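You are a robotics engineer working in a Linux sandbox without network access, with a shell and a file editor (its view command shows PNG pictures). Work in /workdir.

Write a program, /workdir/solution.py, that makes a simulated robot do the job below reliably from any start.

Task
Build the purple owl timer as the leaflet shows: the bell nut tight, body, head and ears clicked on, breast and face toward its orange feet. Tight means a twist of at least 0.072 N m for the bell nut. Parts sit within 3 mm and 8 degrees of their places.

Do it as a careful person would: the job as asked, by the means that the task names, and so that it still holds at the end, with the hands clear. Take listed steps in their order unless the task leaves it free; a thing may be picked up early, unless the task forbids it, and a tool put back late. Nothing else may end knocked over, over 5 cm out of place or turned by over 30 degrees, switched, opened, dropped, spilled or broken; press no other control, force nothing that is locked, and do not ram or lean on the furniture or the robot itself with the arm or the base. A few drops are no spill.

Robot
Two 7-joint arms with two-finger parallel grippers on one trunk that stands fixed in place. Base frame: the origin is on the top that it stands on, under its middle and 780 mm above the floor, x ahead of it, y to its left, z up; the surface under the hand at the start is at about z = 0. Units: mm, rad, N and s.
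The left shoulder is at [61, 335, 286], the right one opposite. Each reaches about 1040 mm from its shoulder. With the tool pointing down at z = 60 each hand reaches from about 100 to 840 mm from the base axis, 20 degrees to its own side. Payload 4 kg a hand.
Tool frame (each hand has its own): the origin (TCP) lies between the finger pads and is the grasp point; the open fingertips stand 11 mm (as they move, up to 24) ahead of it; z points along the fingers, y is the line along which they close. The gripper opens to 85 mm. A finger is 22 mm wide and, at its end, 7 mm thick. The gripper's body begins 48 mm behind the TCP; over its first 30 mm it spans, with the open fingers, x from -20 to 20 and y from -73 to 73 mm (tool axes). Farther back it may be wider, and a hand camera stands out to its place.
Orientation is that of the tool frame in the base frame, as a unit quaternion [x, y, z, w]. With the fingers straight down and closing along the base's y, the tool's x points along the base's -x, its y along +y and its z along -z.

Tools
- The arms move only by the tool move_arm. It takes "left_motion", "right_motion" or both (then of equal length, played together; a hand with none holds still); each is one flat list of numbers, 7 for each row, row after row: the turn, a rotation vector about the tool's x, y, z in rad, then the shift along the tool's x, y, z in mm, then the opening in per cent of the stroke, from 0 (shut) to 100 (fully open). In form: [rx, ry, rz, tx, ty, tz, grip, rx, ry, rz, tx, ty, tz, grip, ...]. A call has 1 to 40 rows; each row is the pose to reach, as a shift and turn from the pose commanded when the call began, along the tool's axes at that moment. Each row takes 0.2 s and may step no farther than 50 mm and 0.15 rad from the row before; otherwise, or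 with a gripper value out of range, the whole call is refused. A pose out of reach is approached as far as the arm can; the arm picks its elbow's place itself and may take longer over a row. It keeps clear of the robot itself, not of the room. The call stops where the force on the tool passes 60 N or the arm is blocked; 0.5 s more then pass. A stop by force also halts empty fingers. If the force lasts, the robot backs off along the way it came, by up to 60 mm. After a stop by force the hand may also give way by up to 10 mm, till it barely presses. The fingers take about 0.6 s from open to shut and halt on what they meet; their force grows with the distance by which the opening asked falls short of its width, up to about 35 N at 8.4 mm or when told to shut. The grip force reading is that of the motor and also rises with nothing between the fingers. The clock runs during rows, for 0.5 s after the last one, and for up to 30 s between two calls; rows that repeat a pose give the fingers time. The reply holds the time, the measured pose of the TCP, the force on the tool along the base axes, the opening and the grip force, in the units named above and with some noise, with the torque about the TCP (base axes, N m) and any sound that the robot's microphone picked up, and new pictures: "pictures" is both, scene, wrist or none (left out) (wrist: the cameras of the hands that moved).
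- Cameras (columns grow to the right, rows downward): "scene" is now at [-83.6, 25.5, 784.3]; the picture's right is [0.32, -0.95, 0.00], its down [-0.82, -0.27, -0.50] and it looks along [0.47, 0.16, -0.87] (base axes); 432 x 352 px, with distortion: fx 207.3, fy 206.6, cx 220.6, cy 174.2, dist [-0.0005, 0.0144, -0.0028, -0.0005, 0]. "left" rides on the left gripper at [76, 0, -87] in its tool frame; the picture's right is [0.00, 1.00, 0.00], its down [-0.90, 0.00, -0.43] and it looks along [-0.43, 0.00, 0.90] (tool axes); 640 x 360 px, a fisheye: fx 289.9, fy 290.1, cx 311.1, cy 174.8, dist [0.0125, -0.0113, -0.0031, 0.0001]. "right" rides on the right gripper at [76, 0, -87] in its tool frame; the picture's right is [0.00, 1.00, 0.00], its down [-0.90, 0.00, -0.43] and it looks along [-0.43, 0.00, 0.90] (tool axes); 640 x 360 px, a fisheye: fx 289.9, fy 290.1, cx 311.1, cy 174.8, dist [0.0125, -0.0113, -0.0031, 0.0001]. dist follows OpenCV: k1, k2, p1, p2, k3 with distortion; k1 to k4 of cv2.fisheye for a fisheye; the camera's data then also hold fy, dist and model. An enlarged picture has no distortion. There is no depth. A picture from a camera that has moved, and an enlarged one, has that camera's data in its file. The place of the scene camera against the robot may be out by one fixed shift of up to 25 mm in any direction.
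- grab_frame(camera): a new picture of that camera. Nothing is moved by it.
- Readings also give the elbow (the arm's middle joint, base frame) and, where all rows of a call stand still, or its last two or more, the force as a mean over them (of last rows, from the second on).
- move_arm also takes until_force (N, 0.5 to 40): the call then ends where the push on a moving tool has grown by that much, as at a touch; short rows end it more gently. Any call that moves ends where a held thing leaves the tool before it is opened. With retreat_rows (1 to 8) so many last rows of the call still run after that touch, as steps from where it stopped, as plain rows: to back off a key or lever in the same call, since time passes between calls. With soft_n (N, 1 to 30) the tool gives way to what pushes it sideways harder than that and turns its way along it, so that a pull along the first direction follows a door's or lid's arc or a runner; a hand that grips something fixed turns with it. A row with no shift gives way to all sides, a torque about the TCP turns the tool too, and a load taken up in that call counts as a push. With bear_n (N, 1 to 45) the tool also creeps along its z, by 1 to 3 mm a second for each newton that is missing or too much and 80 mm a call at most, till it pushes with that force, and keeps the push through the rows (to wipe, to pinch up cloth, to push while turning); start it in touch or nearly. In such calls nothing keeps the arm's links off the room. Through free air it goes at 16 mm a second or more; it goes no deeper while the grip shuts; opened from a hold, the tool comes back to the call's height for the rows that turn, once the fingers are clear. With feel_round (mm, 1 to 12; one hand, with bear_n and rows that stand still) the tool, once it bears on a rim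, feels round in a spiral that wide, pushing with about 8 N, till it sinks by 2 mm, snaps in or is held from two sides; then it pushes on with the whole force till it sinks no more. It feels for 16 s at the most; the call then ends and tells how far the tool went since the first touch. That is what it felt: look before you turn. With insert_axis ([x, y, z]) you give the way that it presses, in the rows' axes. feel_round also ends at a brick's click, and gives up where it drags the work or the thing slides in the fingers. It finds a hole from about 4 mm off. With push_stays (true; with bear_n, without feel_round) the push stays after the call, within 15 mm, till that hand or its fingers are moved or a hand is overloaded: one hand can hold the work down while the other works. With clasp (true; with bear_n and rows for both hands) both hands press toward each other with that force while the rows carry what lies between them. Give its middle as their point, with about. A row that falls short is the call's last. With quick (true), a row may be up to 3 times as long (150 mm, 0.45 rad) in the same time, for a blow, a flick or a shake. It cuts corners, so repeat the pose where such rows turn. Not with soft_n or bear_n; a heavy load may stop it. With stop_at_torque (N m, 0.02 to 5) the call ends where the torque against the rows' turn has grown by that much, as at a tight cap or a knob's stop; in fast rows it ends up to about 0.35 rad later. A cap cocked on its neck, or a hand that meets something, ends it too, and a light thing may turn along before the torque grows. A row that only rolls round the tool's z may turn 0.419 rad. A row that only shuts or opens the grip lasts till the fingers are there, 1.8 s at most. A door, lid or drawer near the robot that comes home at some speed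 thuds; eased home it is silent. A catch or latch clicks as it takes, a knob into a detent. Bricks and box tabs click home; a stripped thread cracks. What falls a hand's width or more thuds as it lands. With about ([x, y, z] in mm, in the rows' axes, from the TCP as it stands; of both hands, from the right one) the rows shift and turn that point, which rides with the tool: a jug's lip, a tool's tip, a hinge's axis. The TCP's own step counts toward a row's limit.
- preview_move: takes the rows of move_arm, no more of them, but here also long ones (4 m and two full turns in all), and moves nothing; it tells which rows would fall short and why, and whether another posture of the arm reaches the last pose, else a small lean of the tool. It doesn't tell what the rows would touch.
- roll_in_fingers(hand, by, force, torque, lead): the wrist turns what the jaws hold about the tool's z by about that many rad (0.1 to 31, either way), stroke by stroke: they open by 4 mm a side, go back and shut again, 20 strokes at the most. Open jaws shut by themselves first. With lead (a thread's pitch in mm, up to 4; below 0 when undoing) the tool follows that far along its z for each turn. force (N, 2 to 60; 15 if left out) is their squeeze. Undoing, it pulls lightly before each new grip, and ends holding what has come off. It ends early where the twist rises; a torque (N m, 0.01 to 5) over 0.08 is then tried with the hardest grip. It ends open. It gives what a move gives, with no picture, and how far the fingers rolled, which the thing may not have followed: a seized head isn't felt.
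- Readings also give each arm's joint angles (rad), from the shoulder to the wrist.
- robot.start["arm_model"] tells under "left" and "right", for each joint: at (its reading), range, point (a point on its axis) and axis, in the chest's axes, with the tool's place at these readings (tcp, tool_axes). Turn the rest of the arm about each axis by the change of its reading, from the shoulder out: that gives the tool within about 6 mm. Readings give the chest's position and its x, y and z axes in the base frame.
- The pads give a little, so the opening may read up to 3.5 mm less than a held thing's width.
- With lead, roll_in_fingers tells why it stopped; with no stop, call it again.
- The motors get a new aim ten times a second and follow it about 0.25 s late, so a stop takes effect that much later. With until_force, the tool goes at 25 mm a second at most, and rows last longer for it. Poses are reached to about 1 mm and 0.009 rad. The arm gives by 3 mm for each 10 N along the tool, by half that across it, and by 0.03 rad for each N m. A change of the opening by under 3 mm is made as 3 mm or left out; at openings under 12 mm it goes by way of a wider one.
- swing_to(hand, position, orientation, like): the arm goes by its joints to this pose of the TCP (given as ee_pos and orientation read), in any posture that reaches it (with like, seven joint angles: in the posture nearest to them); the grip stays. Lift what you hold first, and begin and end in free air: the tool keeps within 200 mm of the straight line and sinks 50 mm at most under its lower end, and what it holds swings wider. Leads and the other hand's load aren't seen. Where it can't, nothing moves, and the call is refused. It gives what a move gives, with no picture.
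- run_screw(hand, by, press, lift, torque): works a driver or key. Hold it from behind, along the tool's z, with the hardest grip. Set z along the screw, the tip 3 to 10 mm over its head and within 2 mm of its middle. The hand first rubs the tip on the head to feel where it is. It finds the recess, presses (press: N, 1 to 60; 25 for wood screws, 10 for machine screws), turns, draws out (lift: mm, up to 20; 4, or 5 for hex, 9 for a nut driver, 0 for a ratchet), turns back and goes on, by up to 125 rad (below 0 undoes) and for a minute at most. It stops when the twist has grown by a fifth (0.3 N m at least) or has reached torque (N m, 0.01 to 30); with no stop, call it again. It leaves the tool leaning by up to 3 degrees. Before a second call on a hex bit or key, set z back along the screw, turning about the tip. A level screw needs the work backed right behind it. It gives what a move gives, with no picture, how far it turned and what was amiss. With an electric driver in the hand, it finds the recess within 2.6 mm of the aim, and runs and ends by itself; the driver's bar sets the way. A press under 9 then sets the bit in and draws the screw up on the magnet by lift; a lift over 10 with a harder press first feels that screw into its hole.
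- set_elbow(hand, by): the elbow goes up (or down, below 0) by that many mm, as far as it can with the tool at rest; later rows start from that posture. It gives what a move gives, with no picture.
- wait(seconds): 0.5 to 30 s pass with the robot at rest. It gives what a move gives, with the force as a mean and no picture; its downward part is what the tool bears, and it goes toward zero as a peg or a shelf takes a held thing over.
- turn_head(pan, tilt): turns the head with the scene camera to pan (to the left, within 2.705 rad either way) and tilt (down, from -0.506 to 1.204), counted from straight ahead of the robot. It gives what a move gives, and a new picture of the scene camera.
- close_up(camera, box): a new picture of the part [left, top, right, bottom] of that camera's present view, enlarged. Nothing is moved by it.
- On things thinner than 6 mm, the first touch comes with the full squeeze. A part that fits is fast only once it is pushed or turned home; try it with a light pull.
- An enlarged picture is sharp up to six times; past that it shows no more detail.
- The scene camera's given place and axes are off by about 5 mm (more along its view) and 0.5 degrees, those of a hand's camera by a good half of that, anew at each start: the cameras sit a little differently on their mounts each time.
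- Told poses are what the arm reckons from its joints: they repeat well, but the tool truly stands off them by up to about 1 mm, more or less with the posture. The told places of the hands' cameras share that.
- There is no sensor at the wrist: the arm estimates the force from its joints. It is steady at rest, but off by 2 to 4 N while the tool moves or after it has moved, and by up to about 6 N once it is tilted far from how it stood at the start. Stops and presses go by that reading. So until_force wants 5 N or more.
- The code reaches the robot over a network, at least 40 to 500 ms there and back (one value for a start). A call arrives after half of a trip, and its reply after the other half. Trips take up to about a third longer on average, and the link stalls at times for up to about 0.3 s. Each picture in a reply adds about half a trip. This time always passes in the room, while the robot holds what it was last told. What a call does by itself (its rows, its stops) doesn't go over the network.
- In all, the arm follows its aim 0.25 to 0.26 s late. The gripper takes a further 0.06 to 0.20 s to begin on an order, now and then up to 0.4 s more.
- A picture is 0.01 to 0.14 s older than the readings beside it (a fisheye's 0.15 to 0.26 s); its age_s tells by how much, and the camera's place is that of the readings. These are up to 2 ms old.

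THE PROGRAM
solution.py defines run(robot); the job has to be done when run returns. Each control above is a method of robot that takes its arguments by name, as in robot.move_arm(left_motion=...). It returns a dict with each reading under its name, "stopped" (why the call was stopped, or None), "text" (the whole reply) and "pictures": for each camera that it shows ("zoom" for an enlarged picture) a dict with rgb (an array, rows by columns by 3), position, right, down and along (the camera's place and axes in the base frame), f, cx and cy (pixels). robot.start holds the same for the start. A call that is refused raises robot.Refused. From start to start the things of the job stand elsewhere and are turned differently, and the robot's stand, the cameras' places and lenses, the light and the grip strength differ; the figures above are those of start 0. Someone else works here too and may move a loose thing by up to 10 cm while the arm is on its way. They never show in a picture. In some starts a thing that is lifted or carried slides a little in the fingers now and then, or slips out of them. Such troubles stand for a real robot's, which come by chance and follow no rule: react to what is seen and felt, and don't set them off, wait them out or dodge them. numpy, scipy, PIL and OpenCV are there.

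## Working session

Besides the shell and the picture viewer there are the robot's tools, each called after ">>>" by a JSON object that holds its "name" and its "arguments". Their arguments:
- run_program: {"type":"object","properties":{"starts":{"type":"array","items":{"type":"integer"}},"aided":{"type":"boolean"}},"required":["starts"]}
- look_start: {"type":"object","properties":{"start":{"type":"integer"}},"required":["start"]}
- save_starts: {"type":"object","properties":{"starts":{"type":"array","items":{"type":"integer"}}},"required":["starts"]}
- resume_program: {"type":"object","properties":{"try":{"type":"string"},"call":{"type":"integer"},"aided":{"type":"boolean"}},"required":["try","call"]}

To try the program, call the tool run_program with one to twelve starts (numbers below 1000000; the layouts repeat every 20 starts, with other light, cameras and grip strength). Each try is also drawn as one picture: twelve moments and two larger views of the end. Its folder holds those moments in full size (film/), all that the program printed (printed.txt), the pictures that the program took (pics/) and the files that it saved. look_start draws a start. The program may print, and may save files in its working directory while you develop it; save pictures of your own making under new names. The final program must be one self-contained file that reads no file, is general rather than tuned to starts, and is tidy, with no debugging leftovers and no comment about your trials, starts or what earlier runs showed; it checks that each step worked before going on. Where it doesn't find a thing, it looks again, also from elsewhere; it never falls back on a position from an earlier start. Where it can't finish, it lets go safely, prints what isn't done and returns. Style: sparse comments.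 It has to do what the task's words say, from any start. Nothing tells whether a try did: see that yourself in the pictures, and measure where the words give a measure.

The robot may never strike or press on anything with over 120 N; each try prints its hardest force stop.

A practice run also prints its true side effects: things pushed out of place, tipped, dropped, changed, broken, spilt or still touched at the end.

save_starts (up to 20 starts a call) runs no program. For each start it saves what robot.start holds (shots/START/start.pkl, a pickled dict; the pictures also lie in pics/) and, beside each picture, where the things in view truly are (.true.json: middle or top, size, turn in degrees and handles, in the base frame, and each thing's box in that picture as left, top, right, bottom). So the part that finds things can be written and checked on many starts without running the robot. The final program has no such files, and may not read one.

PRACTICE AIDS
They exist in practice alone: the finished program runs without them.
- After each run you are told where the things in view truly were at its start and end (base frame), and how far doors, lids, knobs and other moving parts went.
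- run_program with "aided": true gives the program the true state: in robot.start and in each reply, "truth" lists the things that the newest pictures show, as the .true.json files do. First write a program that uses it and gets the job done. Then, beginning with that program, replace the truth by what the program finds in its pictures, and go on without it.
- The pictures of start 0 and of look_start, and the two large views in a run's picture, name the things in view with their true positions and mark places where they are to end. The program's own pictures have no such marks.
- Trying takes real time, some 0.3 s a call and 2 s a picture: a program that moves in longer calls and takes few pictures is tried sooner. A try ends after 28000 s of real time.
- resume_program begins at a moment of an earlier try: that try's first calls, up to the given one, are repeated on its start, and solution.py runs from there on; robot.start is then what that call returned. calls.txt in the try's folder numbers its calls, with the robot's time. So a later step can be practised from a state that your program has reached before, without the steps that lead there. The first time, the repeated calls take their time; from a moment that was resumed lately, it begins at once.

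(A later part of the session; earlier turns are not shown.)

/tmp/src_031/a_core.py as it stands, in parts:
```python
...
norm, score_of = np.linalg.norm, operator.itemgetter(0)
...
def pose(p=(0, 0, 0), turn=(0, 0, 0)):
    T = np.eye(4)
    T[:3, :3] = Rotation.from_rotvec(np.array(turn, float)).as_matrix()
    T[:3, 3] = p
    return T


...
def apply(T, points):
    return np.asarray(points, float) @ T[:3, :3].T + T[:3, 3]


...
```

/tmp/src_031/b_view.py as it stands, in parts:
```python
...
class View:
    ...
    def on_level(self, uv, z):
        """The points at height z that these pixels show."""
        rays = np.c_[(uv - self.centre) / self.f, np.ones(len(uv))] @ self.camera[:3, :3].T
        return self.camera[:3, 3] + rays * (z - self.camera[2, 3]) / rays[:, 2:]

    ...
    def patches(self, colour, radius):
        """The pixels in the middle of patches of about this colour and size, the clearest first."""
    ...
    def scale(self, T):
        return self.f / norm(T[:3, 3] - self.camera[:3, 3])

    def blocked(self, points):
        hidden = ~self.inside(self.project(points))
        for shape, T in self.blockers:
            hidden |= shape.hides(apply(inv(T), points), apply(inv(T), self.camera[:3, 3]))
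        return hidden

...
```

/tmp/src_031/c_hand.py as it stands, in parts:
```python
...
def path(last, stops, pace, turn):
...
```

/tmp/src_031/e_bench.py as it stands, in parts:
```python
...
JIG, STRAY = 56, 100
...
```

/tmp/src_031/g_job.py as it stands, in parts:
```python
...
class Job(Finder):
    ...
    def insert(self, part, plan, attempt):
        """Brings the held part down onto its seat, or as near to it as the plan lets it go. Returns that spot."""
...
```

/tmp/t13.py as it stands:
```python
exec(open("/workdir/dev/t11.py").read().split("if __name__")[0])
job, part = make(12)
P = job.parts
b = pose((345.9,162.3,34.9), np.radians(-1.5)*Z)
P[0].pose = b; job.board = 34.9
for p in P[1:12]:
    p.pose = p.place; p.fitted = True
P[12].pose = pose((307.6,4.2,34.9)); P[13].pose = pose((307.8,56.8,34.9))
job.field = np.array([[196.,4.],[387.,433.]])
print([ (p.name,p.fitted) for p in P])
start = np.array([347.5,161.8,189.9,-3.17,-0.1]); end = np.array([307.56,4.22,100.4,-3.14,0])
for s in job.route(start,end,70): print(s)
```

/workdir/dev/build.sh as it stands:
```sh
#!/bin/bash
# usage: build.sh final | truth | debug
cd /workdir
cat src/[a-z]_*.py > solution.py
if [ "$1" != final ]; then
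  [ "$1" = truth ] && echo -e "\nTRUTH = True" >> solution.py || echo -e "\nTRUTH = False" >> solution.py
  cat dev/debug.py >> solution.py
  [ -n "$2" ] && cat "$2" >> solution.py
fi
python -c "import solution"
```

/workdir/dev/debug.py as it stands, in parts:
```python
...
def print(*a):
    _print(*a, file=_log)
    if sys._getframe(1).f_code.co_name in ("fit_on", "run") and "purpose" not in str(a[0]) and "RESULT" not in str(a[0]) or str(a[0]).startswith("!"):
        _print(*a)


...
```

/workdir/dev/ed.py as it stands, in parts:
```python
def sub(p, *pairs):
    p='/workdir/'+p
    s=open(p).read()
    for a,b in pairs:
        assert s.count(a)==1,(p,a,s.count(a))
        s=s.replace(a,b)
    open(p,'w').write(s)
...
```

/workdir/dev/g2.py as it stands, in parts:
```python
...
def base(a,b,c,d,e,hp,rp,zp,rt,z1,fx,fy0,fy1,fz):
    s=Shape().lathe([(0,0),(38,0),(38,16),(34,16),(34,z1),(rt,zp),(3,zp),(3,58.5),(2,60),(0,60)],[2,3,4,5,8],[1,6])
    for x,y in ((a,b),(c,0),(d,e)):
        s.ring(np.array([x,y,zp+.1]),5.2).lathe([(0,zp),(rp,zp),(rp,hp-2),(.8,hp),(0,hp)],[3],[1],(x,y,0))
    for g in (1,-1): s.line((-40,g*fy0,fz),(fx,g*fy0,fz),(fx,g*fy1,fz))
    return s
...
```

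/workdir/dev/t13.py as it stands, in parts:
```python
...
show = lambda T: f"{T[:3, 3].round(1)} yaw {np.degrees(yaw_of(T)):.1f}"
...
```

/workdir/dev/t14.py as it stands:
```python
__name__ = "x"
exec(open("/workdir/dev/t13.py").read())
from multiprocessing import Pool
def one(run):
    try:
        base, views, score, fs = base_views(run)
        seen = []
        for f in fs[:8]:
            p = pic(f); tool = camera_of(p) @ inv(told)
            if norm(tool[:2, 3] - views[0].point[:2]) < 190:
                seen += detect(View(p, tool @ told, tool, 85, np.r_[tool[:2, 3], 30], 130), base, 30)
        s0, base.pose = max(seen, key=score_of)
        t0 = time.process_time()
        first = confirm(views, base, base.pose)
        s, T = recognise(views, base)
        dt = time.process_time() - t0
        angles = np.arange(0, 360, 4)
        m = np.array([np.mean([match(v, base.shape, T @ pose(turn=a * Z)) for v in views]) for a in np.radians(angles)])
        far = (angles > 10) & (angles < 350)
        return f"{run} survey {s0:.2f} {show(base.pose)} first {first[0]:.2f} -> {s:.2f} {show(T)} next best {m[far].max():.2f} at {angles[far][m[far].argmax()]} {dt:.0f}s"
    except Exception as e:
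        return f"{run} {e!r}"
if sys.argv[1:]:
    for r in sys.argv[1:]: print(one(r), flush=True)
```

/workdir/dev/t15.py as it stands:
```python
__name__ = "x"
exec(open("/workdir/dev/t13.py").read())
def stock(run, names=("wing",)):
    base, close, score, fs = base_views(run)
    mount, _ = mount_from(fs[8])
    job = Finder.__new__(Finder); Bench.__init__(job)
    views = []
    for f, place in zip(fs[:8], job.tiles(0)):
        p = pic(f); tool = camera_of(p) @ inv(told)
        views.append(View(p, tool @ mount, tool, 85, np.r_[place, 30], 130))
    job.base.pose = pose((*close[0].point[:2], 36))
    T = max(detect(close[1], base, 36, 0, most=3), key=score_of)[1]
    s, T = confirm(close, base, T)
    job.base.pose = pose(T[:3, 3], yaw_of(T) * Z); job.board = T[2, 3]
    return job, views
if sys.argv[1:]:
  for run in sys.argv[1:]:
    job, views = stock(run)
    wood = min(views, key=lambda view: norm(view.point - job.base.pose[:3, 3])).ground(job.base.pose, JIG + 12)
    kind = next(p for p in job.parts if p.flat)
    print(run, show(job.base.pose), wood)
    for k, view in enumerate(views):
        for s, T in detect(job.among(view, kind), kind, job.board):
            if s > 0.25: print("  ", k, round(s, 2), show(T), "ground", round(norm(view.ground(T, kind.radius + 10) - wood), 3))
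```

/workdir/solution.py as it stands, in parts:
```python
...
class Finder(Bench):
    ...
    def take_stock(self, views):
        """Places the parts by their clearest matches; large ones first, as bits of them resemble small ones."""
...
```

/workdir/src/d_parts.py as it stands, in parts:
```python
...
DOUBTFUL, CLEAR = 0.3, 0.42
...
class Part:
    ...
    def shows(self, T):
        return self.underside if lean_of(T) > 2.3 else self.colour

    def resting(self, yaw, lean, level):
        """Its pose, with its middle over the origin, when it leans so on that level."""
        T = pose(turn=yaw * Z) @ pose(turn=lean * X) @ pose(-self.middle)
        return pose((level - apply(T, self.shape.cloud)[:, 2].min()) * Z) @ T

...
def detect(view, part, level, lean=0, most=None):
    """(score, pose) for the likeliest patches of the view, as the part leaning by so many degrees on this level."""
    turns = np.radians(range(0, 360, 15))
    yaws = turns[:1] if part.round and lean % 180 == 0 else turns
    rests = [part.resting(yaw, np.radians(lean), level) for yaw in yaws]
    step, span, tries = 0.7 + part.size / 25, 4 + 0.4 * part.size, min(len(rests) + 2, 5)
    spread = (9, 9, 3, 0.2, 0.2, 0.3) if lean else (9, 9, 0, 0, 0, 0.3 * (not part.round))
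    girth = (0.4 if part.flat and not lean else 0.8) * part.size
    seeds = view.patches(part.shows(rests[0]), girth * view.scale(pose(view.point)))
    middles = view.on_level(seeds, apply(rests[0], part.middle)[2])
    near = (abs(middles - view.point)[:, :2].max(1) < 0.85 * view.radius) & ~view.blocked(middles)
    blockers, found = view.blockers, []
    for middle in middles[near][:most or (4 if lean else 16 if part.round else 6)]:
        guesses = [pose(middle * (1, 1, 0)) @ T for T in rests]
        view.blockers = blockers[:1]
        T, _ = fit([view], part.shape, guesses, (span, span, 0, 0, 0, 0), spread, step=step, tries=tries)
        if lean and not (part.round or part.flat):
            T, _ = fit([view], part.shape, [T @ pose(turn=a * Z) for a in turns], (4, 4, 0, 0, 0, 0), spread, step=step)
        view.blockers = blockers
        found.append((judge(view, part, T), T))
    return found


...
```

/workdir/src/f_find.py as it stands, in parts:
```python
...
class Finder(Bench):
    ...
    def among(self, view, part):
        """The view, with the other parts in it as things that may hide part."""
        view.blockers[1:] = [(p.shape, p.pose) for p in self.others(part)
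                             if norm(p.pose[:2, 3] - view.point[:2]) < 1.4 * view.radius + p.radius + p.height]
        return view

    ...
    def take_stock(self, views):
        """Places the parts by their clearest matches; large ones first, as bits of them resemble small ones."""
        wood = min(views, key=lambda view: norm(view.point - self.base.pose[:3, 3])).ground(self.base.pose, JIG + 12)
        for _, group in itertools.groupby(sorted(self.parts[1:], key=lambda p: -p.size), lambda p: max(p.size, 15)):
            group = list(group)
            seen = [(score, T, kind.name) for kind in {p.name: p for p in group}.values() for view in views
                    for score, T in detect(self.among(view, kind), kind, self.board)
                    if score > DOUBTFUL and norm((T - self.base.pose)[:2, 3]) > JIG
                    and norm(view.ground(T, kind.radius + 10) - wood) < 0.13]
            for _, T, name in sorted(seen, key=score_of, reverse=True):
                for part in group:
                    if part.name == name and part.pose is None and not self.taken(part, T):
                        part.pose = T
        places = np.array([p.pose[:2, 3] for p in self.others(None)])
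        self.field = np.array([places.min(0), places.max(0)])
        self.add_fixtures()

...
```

```bash
cd /workdir; cat > dev/t16.py <<'EOF'
__name__ = "x"
import sys
args, sys.argv = sys.argv[1:], sys.argv[:1]
exec(open("/workdir/dev/t15.py").read())
for run in args:
    job, views = stock(run)
    kind = next(p for p in job.parts if p.flat)
    for k, view in enumerate(views):
        job.among(view, kind)
        rest = kind.resting(0, 0, job.board)
        seeds = view.patches(kind.shows(rest), 0.4 * kind.size * view.scale(pose(view.point)))
        middles = view.on_level(seeds, apply(rest, kind.middle)[2])
        near = (abs(middles - view.point)[:, :2].max(1) < 0.85 * view.radius) & ~view.blocked(middles)
        print(k, view.point.round(), [tuple(m[:2].round().astype(int).tolist()) for m in middles[near]])
        if k in (4, 5):
            for s, T in detect(view, kind, job.board, most=20):
                print("     ", round(s, 2), show(T))
EOF
time python dev/t16.py 031_start401; ls runs/031_start401/pics | head -12
```

```text
0 [230. 430.  30.] [(268, 363), (154, 352), (171, 346), (157, 504), (170, 365), (327, 498), (171, 396), (171, 433), (316, 481), (282, 354), (201, 382), (202, 497), (133, 364), (184, 480), (210, 480), (287, 369), (254, 495), (217, 505), (272, 493), (149, 371), (293, 342), (208, 437), (193, 435), (148, 408), (289, 422), (211, 463)]
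1 [230. 260.  30.] [(312, 176), (333, 196), (311, 157), (292, 338), (168, 314), (267, 338), (169, 287), (141, 328), (170, 268), (171, 243), (170, 225), (171, 369), (171, 155), (171, 170), (267, 352), (126, 287), (144, 157), (126, 227)]
2 [230.  90.  30.] [(339, 125), (313, 142), (310, 167), (206, 110), (321, 186), (338, 196), (165, -1), (156, -6), (168, 198), (167, 45), (165, 173), (167, 65), (314, 8), (165, 105), (314, 57), (167, 124), (183, -19), (146, 162), (187, 28), (229, 12), (186, 76), (210, 15), (186, 6), (235, 31), (295, 49)]
3 [230. -80.  30.] [(243, -62), (286, -62), (317, -61), (180, -61), (201, -61), (143, -67), (167, -23), (167, -41), (166, 12), (261, -120), (148, -38), (301, -93), (132, -37), (250, -168), (327, -190), (252, -134), (283, -99), (313, -6), (328, -93), (310, -29), (190, 9), (278, -33), (227, -3), (309, -114), (143, -157), (313, 19), (291, -32)]
4 [400. -80.  30.] [(382, 8), (475, 7), (491, 28), (466, 26), (375, -170), (478, -114), (451, -66), (466, -63), (457, -32), (345, -183), (467, -14), (427, -54), (433, 4), (498, -133), (494, -112), (503, -5), (475, -24), (488, -13), (339, -118), (445, -155), (299, -97), (364, -64), (383, -66), (323, -106), (453, -47), (458, -177), (389, -140), (483, -167), (347, -57), (350, -134), (464, -157), (327, -55), (476, -133), (306, -69), (326, -5), (377, -121), (359, -113), (424, -187)]
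      0.5 [384.4   5.5  36.9] yaw -177.5
      0.25 [466.8   8.6  36.9] yaw 15.7
      0.4 [491.   38.5  36.9] yaw -106.4
      0.32 [457.8  39.7  36.9] yaw 88.4
      0.16 [ 381.5 -164.8   36.9] yaw 29.7
      0.32 [ 485.  -129.7   36.9] yaw -1.2
      0.14 [457.5 -75.1  36.9] yaw -135.8
      0.14 [456.8 -75.8  36.9] yaw 45.7
      0.31 [456.3 -17.6  36.9] yaw -91.6
      0.19 [ 348.  -184.8   36.9] yaw -138.9
      0.32 [456.3 -17.3  36.9] yaw -91.6
      0.23 [429.  -40.5  36.9] yaw 86.3
      0.27 [430.2  10.4  36.9] yaw 90.3
      0.36 [ 487.9 -133.    36.9] yaw 178.2
      0.25 [ 479.6 -120.9   36.9] yaw 17.8
      0.11 [493.6   9.4  36.9] yaw 13.4
      0.21 [460.1 -16.7  36.9] yaw -91.7
      0.12 [474.3 -25.5  36.9] yaw 13.8
      0.23 [ 342.2 -120.5   36.9] yaw 148.0
      0.22 [ 455.4 -147.9   36.9] yaw -47.9
5 [400.  90.  30.] [(475, 123), (479, 19), (477, 67), (382, 5), (357, 126), (495, 37), (381, 67), (492, 26), (470, 27), (495, 151), (484, 161), (470, 42), (470, 57), (376, 139), (370, 181), (383, 165), (317, 142), (314, 172), (457, 1), (464, -9), (436, 74), (457, 75), (437, 133), (325, 188), (437, 49), (437, 179), (490, -19), (458, 174), (478, -15), (436, 12), (328, 9), (449, -16), (329, 58), (502, 14), (504, 92), (305, 56), (407, 185)]
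      0.33 [463.3 134.1  36.9] yaw -87.1
      0.25 [464.9  28.2  36.9] yaw -87.5
      0.21 [464.4  59.8  36.9] yaw 90.7
      0.59 [385.4   6.9  36.9] yaw -0.4
      0.17 [353.3 117.7  36.9] yaw -16.5
      0.18 [500.5  47.9  36.9] yaw 88.0
      0.6 [385.6  66.6  36.9] yaw -0.2
      0.17 [500.9  31.2  36.9] yaw -85.3
      0.25 [462.7  40.2  36.9] yaw -76.8
      0.32 [490.6 155.5  36.9] yaw 160.5
      0.24 [476.9 147.6  36.9] yaw -102.5
      0.35 [465.   44.   36.9] yaw 88.3
      0.34 [465.   44.   36.9] yaw -91.6
      0.18 [371.3 152.2  36.9] yaw -8.1
      0.25 [374.2 180.9  36.9] yaw 124.2
      0.14 [385.7 176.6  36.9] yaw 132.1
      0.17 [327.6 131.9  36.9] yaw 151.5
      0.07 [327.9 169.3  36.9] yaw -43.4
      0.33 [453.    8.6  36.9] yaw 88.4
      0.26 [460.1   6.4  36.9] yaw -101.9
6 [400. 260.  30.] [(508, 308), (376, 345), (365, 353), (495, 347), (356, 258), (374, 247), (390, 250), (409, 270), (350, 281), (404, 289), (360, 298), (381, 303), (484, 167), (484, 157), (405, 361), (355, 197), (377, 180), (381, 151), (481, 239), (481, 333), (316, 180), (461, 163), (463, 226), (462, 197), (500, 204), (313, 157), (466, 354), (464, 266), (438, 157), (463, 246), (438, 195), (437, 207), (299, 337), (436, 243), (464, 290), (437, 227), (507, 288), (436, 321), (436, 348), (436, 367), (436, 296), (454, 344), (341, 178), (412, 319), (410, 232)]
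7 [400. 430.  30.] [(496, 343), (376, 442), (347, 420), (336, 380), (362, 407), (356, 358), (370, 351), (381, 361), (376, 373), (384, 396), (415, 389), (403, 423), (403, 371), (416, 407), (467, 387), (465, 363), (467, 376), (464, 334), (443, 458), (437, 333), (468, 405), (494, 410), (299, 348), (507, 495), (294, 366), (499, 494), (436, 410), (317, 483), (444, 496), (459, 495), (358, 491), (333, 490), (367, 480), (383, 480), (475, 455), (463, 471), (300, 422), (411, 337), (417, 462), (463, 440), (497, 431)]
000_left.json
000_left.png
000_right.json
000_right.png
000_scene.json
000_scene.png
011_zoom.json
011_zoom.png
015_zoom.json
015_zoom.png
018_zoom.json
018_zoom.png
real	0m26.973s
user	0m18.789s
sys	0m0.219s
```

```bash
cd /workdir; python - <<'EOF'
import sys; sys.path.insert(0,"dev")
from ed import sub
sub('src/d_parts.py',("(4 if lean else 16 if part.round else 6)","(4 if lean else 16 if part.round or part.flat else 6)"))
sub('src/f_find.py',("if score > DOUBTFUL and norm((T - self.base.pose)[:2, 3]) > JIG","if score > (CLEAR if kind.flat else DOUBTFUL) and norm((T - self.base.pose)[:2, 3]) > JIG"))
EOF
cat dev/load.py; cat /tmp/o1.txt /tmp/o2.txt; ls runs/031_start401
```

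```text
import pickle,glob,time,sys,re,os
exec(''.join(open(f).read() for f in sorted(glob.glob('/workdir/src/[a-g]_*.py'))))
np.set_printoptions(precision=2, suppress=True, linewidth=170)
NAMES = {"base": "timer base", "bridge": "gear bridge", "bell": "timer bell", "body": "owl body", "head": "owl head", "wing": "owl wing", "ear": "ear tuft"}
def inspections(run):
    """(call, name, log line, saved state) of each inspect"""
    for f in sorted(glob.glob(run+'/insp*.pkl')):
        yield f,pickle.load(open(f,'rb'))
def zooms(run):
    cams=sorted(glob.glob(run+'/cam*.pkl')); pics=sorted(glob.glob(run+'/pics/*_zoom.png'))
    return {int(c[-7:-4]):(c,p) for c,p in zip(cams,pics)}
029_start313 survey 0.68 [344.4  66.7  30. ] yaw -0.1 first 0.70 -> 0.70 [345.2  62.   35.9] yaw 0.4 next best 0.57 at 312 4s
029_start314 survey 0.53 [398.7 162.4  30. ] yaw 0.7 first 0.34 -> 0.63 [394.6 162.6  36.2] yaw 0.2 next best 0.54 at 312 4s
029_start315 survey 0.66 [340.2  61.4  30. ] yaw 0.2 first 0.68 -> 0.68 [344.1  63.   36.2] yaw 0.2 next best 0.56 at 312 5s
029_start316 survey 0.56 [341.   60.4  30. ] yaw 0.4 first 0.69 -> 0.69 [344.7  61.8  36.7] yaw 0.4 next best 0.57 at 312 5s
029_start317 survey 0.54 [351.  61.  30.] yaw 0.7 first 0.34 -> 0.66 [344.7  60.9  36.4] yaw 0.3 next best 0.54 at 312 5s
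029_start318 survey 0.71 [344.2  61.4  30. ] yaw -0.2 first 0.68 -> 0.68 [344.   61.9  36.1] yaw 0.1 next best 0.57 at 312 5s
029_start319 survey 0.58 [344.1 112.   30. ] yaw 0.7 first 0.64 -> 0.64 [345.2 112.1  36.9] yaw 0.4 next best 0.53 at 312 5s
029_start320 survey 0.57 [346.7  62.   30. ] yaw 0.1 first 0.68 -> 0.68 [345.   62.2  36.9] yaw 0.3 next best 0.57 at 312 6s
029_start321 survey 0.66 [342.8 159.4  30. ] yaw -0.1 first 0.55 -> 0.68 [345.4 161.7  36.5] yaw 0.1 next best 0.57 at 312 7s
029_start322 survey 0.66 [344.2  61.6  30. ] yaw 0.5 first 0.67 -> 0.68 [344.8  61.5  36.9] yaw 0.4 next best 0.55 at 312 7s
030_start330 survey 0.70 [345.7  61.7  30. ] yaw -0.0 first 0.69 -> 0.69 [345.2  62.2  36.4] yaw 0.2 next best 0.57 at 312 6s
030_start331 survey 0.71 [344.4  63.9  30. ] yaw 0.1 first 0.69 -> 0.69 [344.7  62.1  36.5] yaw 0.3 next best 0.58 at 312 5s
030_start332 survey 0.67 [393. 119.  30.] yaw -0.3 first 0.66 -> 0.66 [394.2 112.6  36.1] yaw 0.2 next best 0.55 at 312 6s
030_start339 survey 0.67 [344.3 112.4  30. ] yaw 0.2 first 0.66 -> 0.66 [344.6 111.5  37.4] yaw -0.0 next best 0.56 at 312 4s
030_start341 survey 0.52 [340.2 165.3  30. ] yaw 0.3 first 0.69 -> 0.69 [345.2 162.2  36.3] yaw 0.2 next best 0.57 at 312 4s
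030_start356 survey 0.64 [342.5  61.6  30. ] yaw 0.2 first 0.68 -> 0.68 [345.6  61.9  36.7] yaw 0.3 next best 0.56 at 312 6s
031_start328 survey 0.63 [393.7 112.3  30. ] yaw -0.0 first 0.64 -> 0.64 [394.7 111.9  35.7] yaw 0.1 next best 0.55 at 312 5s
031_start401 survey 0.68 [340.7 159.   30. ] yaw 0.3 first 0.70 -> 0.70 [344.6 161.4  36.9] yaw 0.4 next best 0.58 at 312 5s
031_start405 survey 0.58 [396.3  59.6  30. ] yaw 0.0 first 0.68 -> 0.68 [395.5  61.9  36.7] yaw 0.4 next best 0.56 at 312 6s
031_start406 survey 0.68 [339.8  60.6  30. ] yaw 0.1 first 0.43 -> 0.69 [344.7  62.3  35.8] yaw 0.2 next best 0.58 at 312 7s
031_start407 survey 0.61 [345.   65.4  30. ] yaw 0.5 first 0.65 -> 0.65 [344.8  62.1  36.4] yaw 0.5 next best 0.54 at 312 6s
calls.txt
film
film.png
pics
printed.txt
solution.py
```

```bash
cd /workdir; pkill -f dev/t14.py; cat > dev/t17.py <<'EOF'
__name__ = "x"
import sys
args, sys.argv = sys.argv[1:], sys.argv[:1]
exec(open("/workdir/dev/t15.py").read())
for run in args:
    job, views = stock(run)
    t0 = time.time()
    job.take_stock(views)
    print(run, f"{time.time() - t0:.0f}s", [(p.name[:6], None if p.pose is None else p.pose[:2, 3].round().astype(int).tolist()) for p in job.parts], flush=True)
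EOF
(OMP_NUM_THREADS=1 python dev/t17.py 031_start401 031_start414 > /tmp/o3.txt 2>&1 &) ; OMP_NUM_THREADS=1 python dev/t17.py 030_start341 031_start405 > /tmp/o4.txt 2>&1; sleep 3; cat /tmp/o3.txt /tmp/o4.txt; dev/build.sh final; awk 'length>120' solution.py; python -m pyflakes solution.py 2>&1 | head; wc solution.py
```

```text
031_start401 106s [('base', [345, 161]), ('white ', [196, 377]), ('red ge', [195, 432]), ('gold g', [196, 322]), ('spring', [205, 112]), ('bridge', [205, 27]), ('bell', [275, 346]), ('bell n', [276, 427]), ('body', [375, 396]), ('wing', [386, 67]), ('wing', [385, 7]), ('head', [380, 275]), ('ear', [304, 57]), ('ear', [304, 5])]
031_start414 102s [('base', [396, 161]), ('white ', [245, 377]), ('red ge', [245, 432]), ('gold g', [245, 322]), ('spring', [257, 111]), ('bridge', [257, 26]), ('bell', [326, 346]), ('bell n', [326, 427]), ('body', [426, 397]), ('wing', [437, 66]), ('wing', [436, 5]), ('head', [431, 275]), ('ear', [357, 4]), ('ear', [357, 56])]
030_start341 105s [('base', [345, 162]), ('white ', [195, 378]), ('red ge', [195, 433]), ('gold g', [196, 323]), ('spring', [206, 112]), ('bridge', [206, 27]), ('bell', [276, 347]), ('bell n', [276, 428]), ('body', [376, 398]), ('wing', [386, 67]), ('wing', [386, 7]), ('head', [381, 276]), ('ear', [306, 57]), ('ear', [306, 5])]
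031_start405 105s [('base', [395, 62]), ('white ', [245, 277]), ('red ge', [245, 332]), ('gold g', [245, 222]), ('spring', [256, 12]), ('bridge', [256, -73]), ('bell', [326, 247]), ('bell n', [326, 327]), ('body', [426, 297]), ('wing', [436, -34]), ('wing', [436, -93]), ('head', [430, 175]), ('ear', [356, -43]), ('ear', [356, -95])]
python3.13: No module named pyflakes
 1459  8838 70409 solution.py
```

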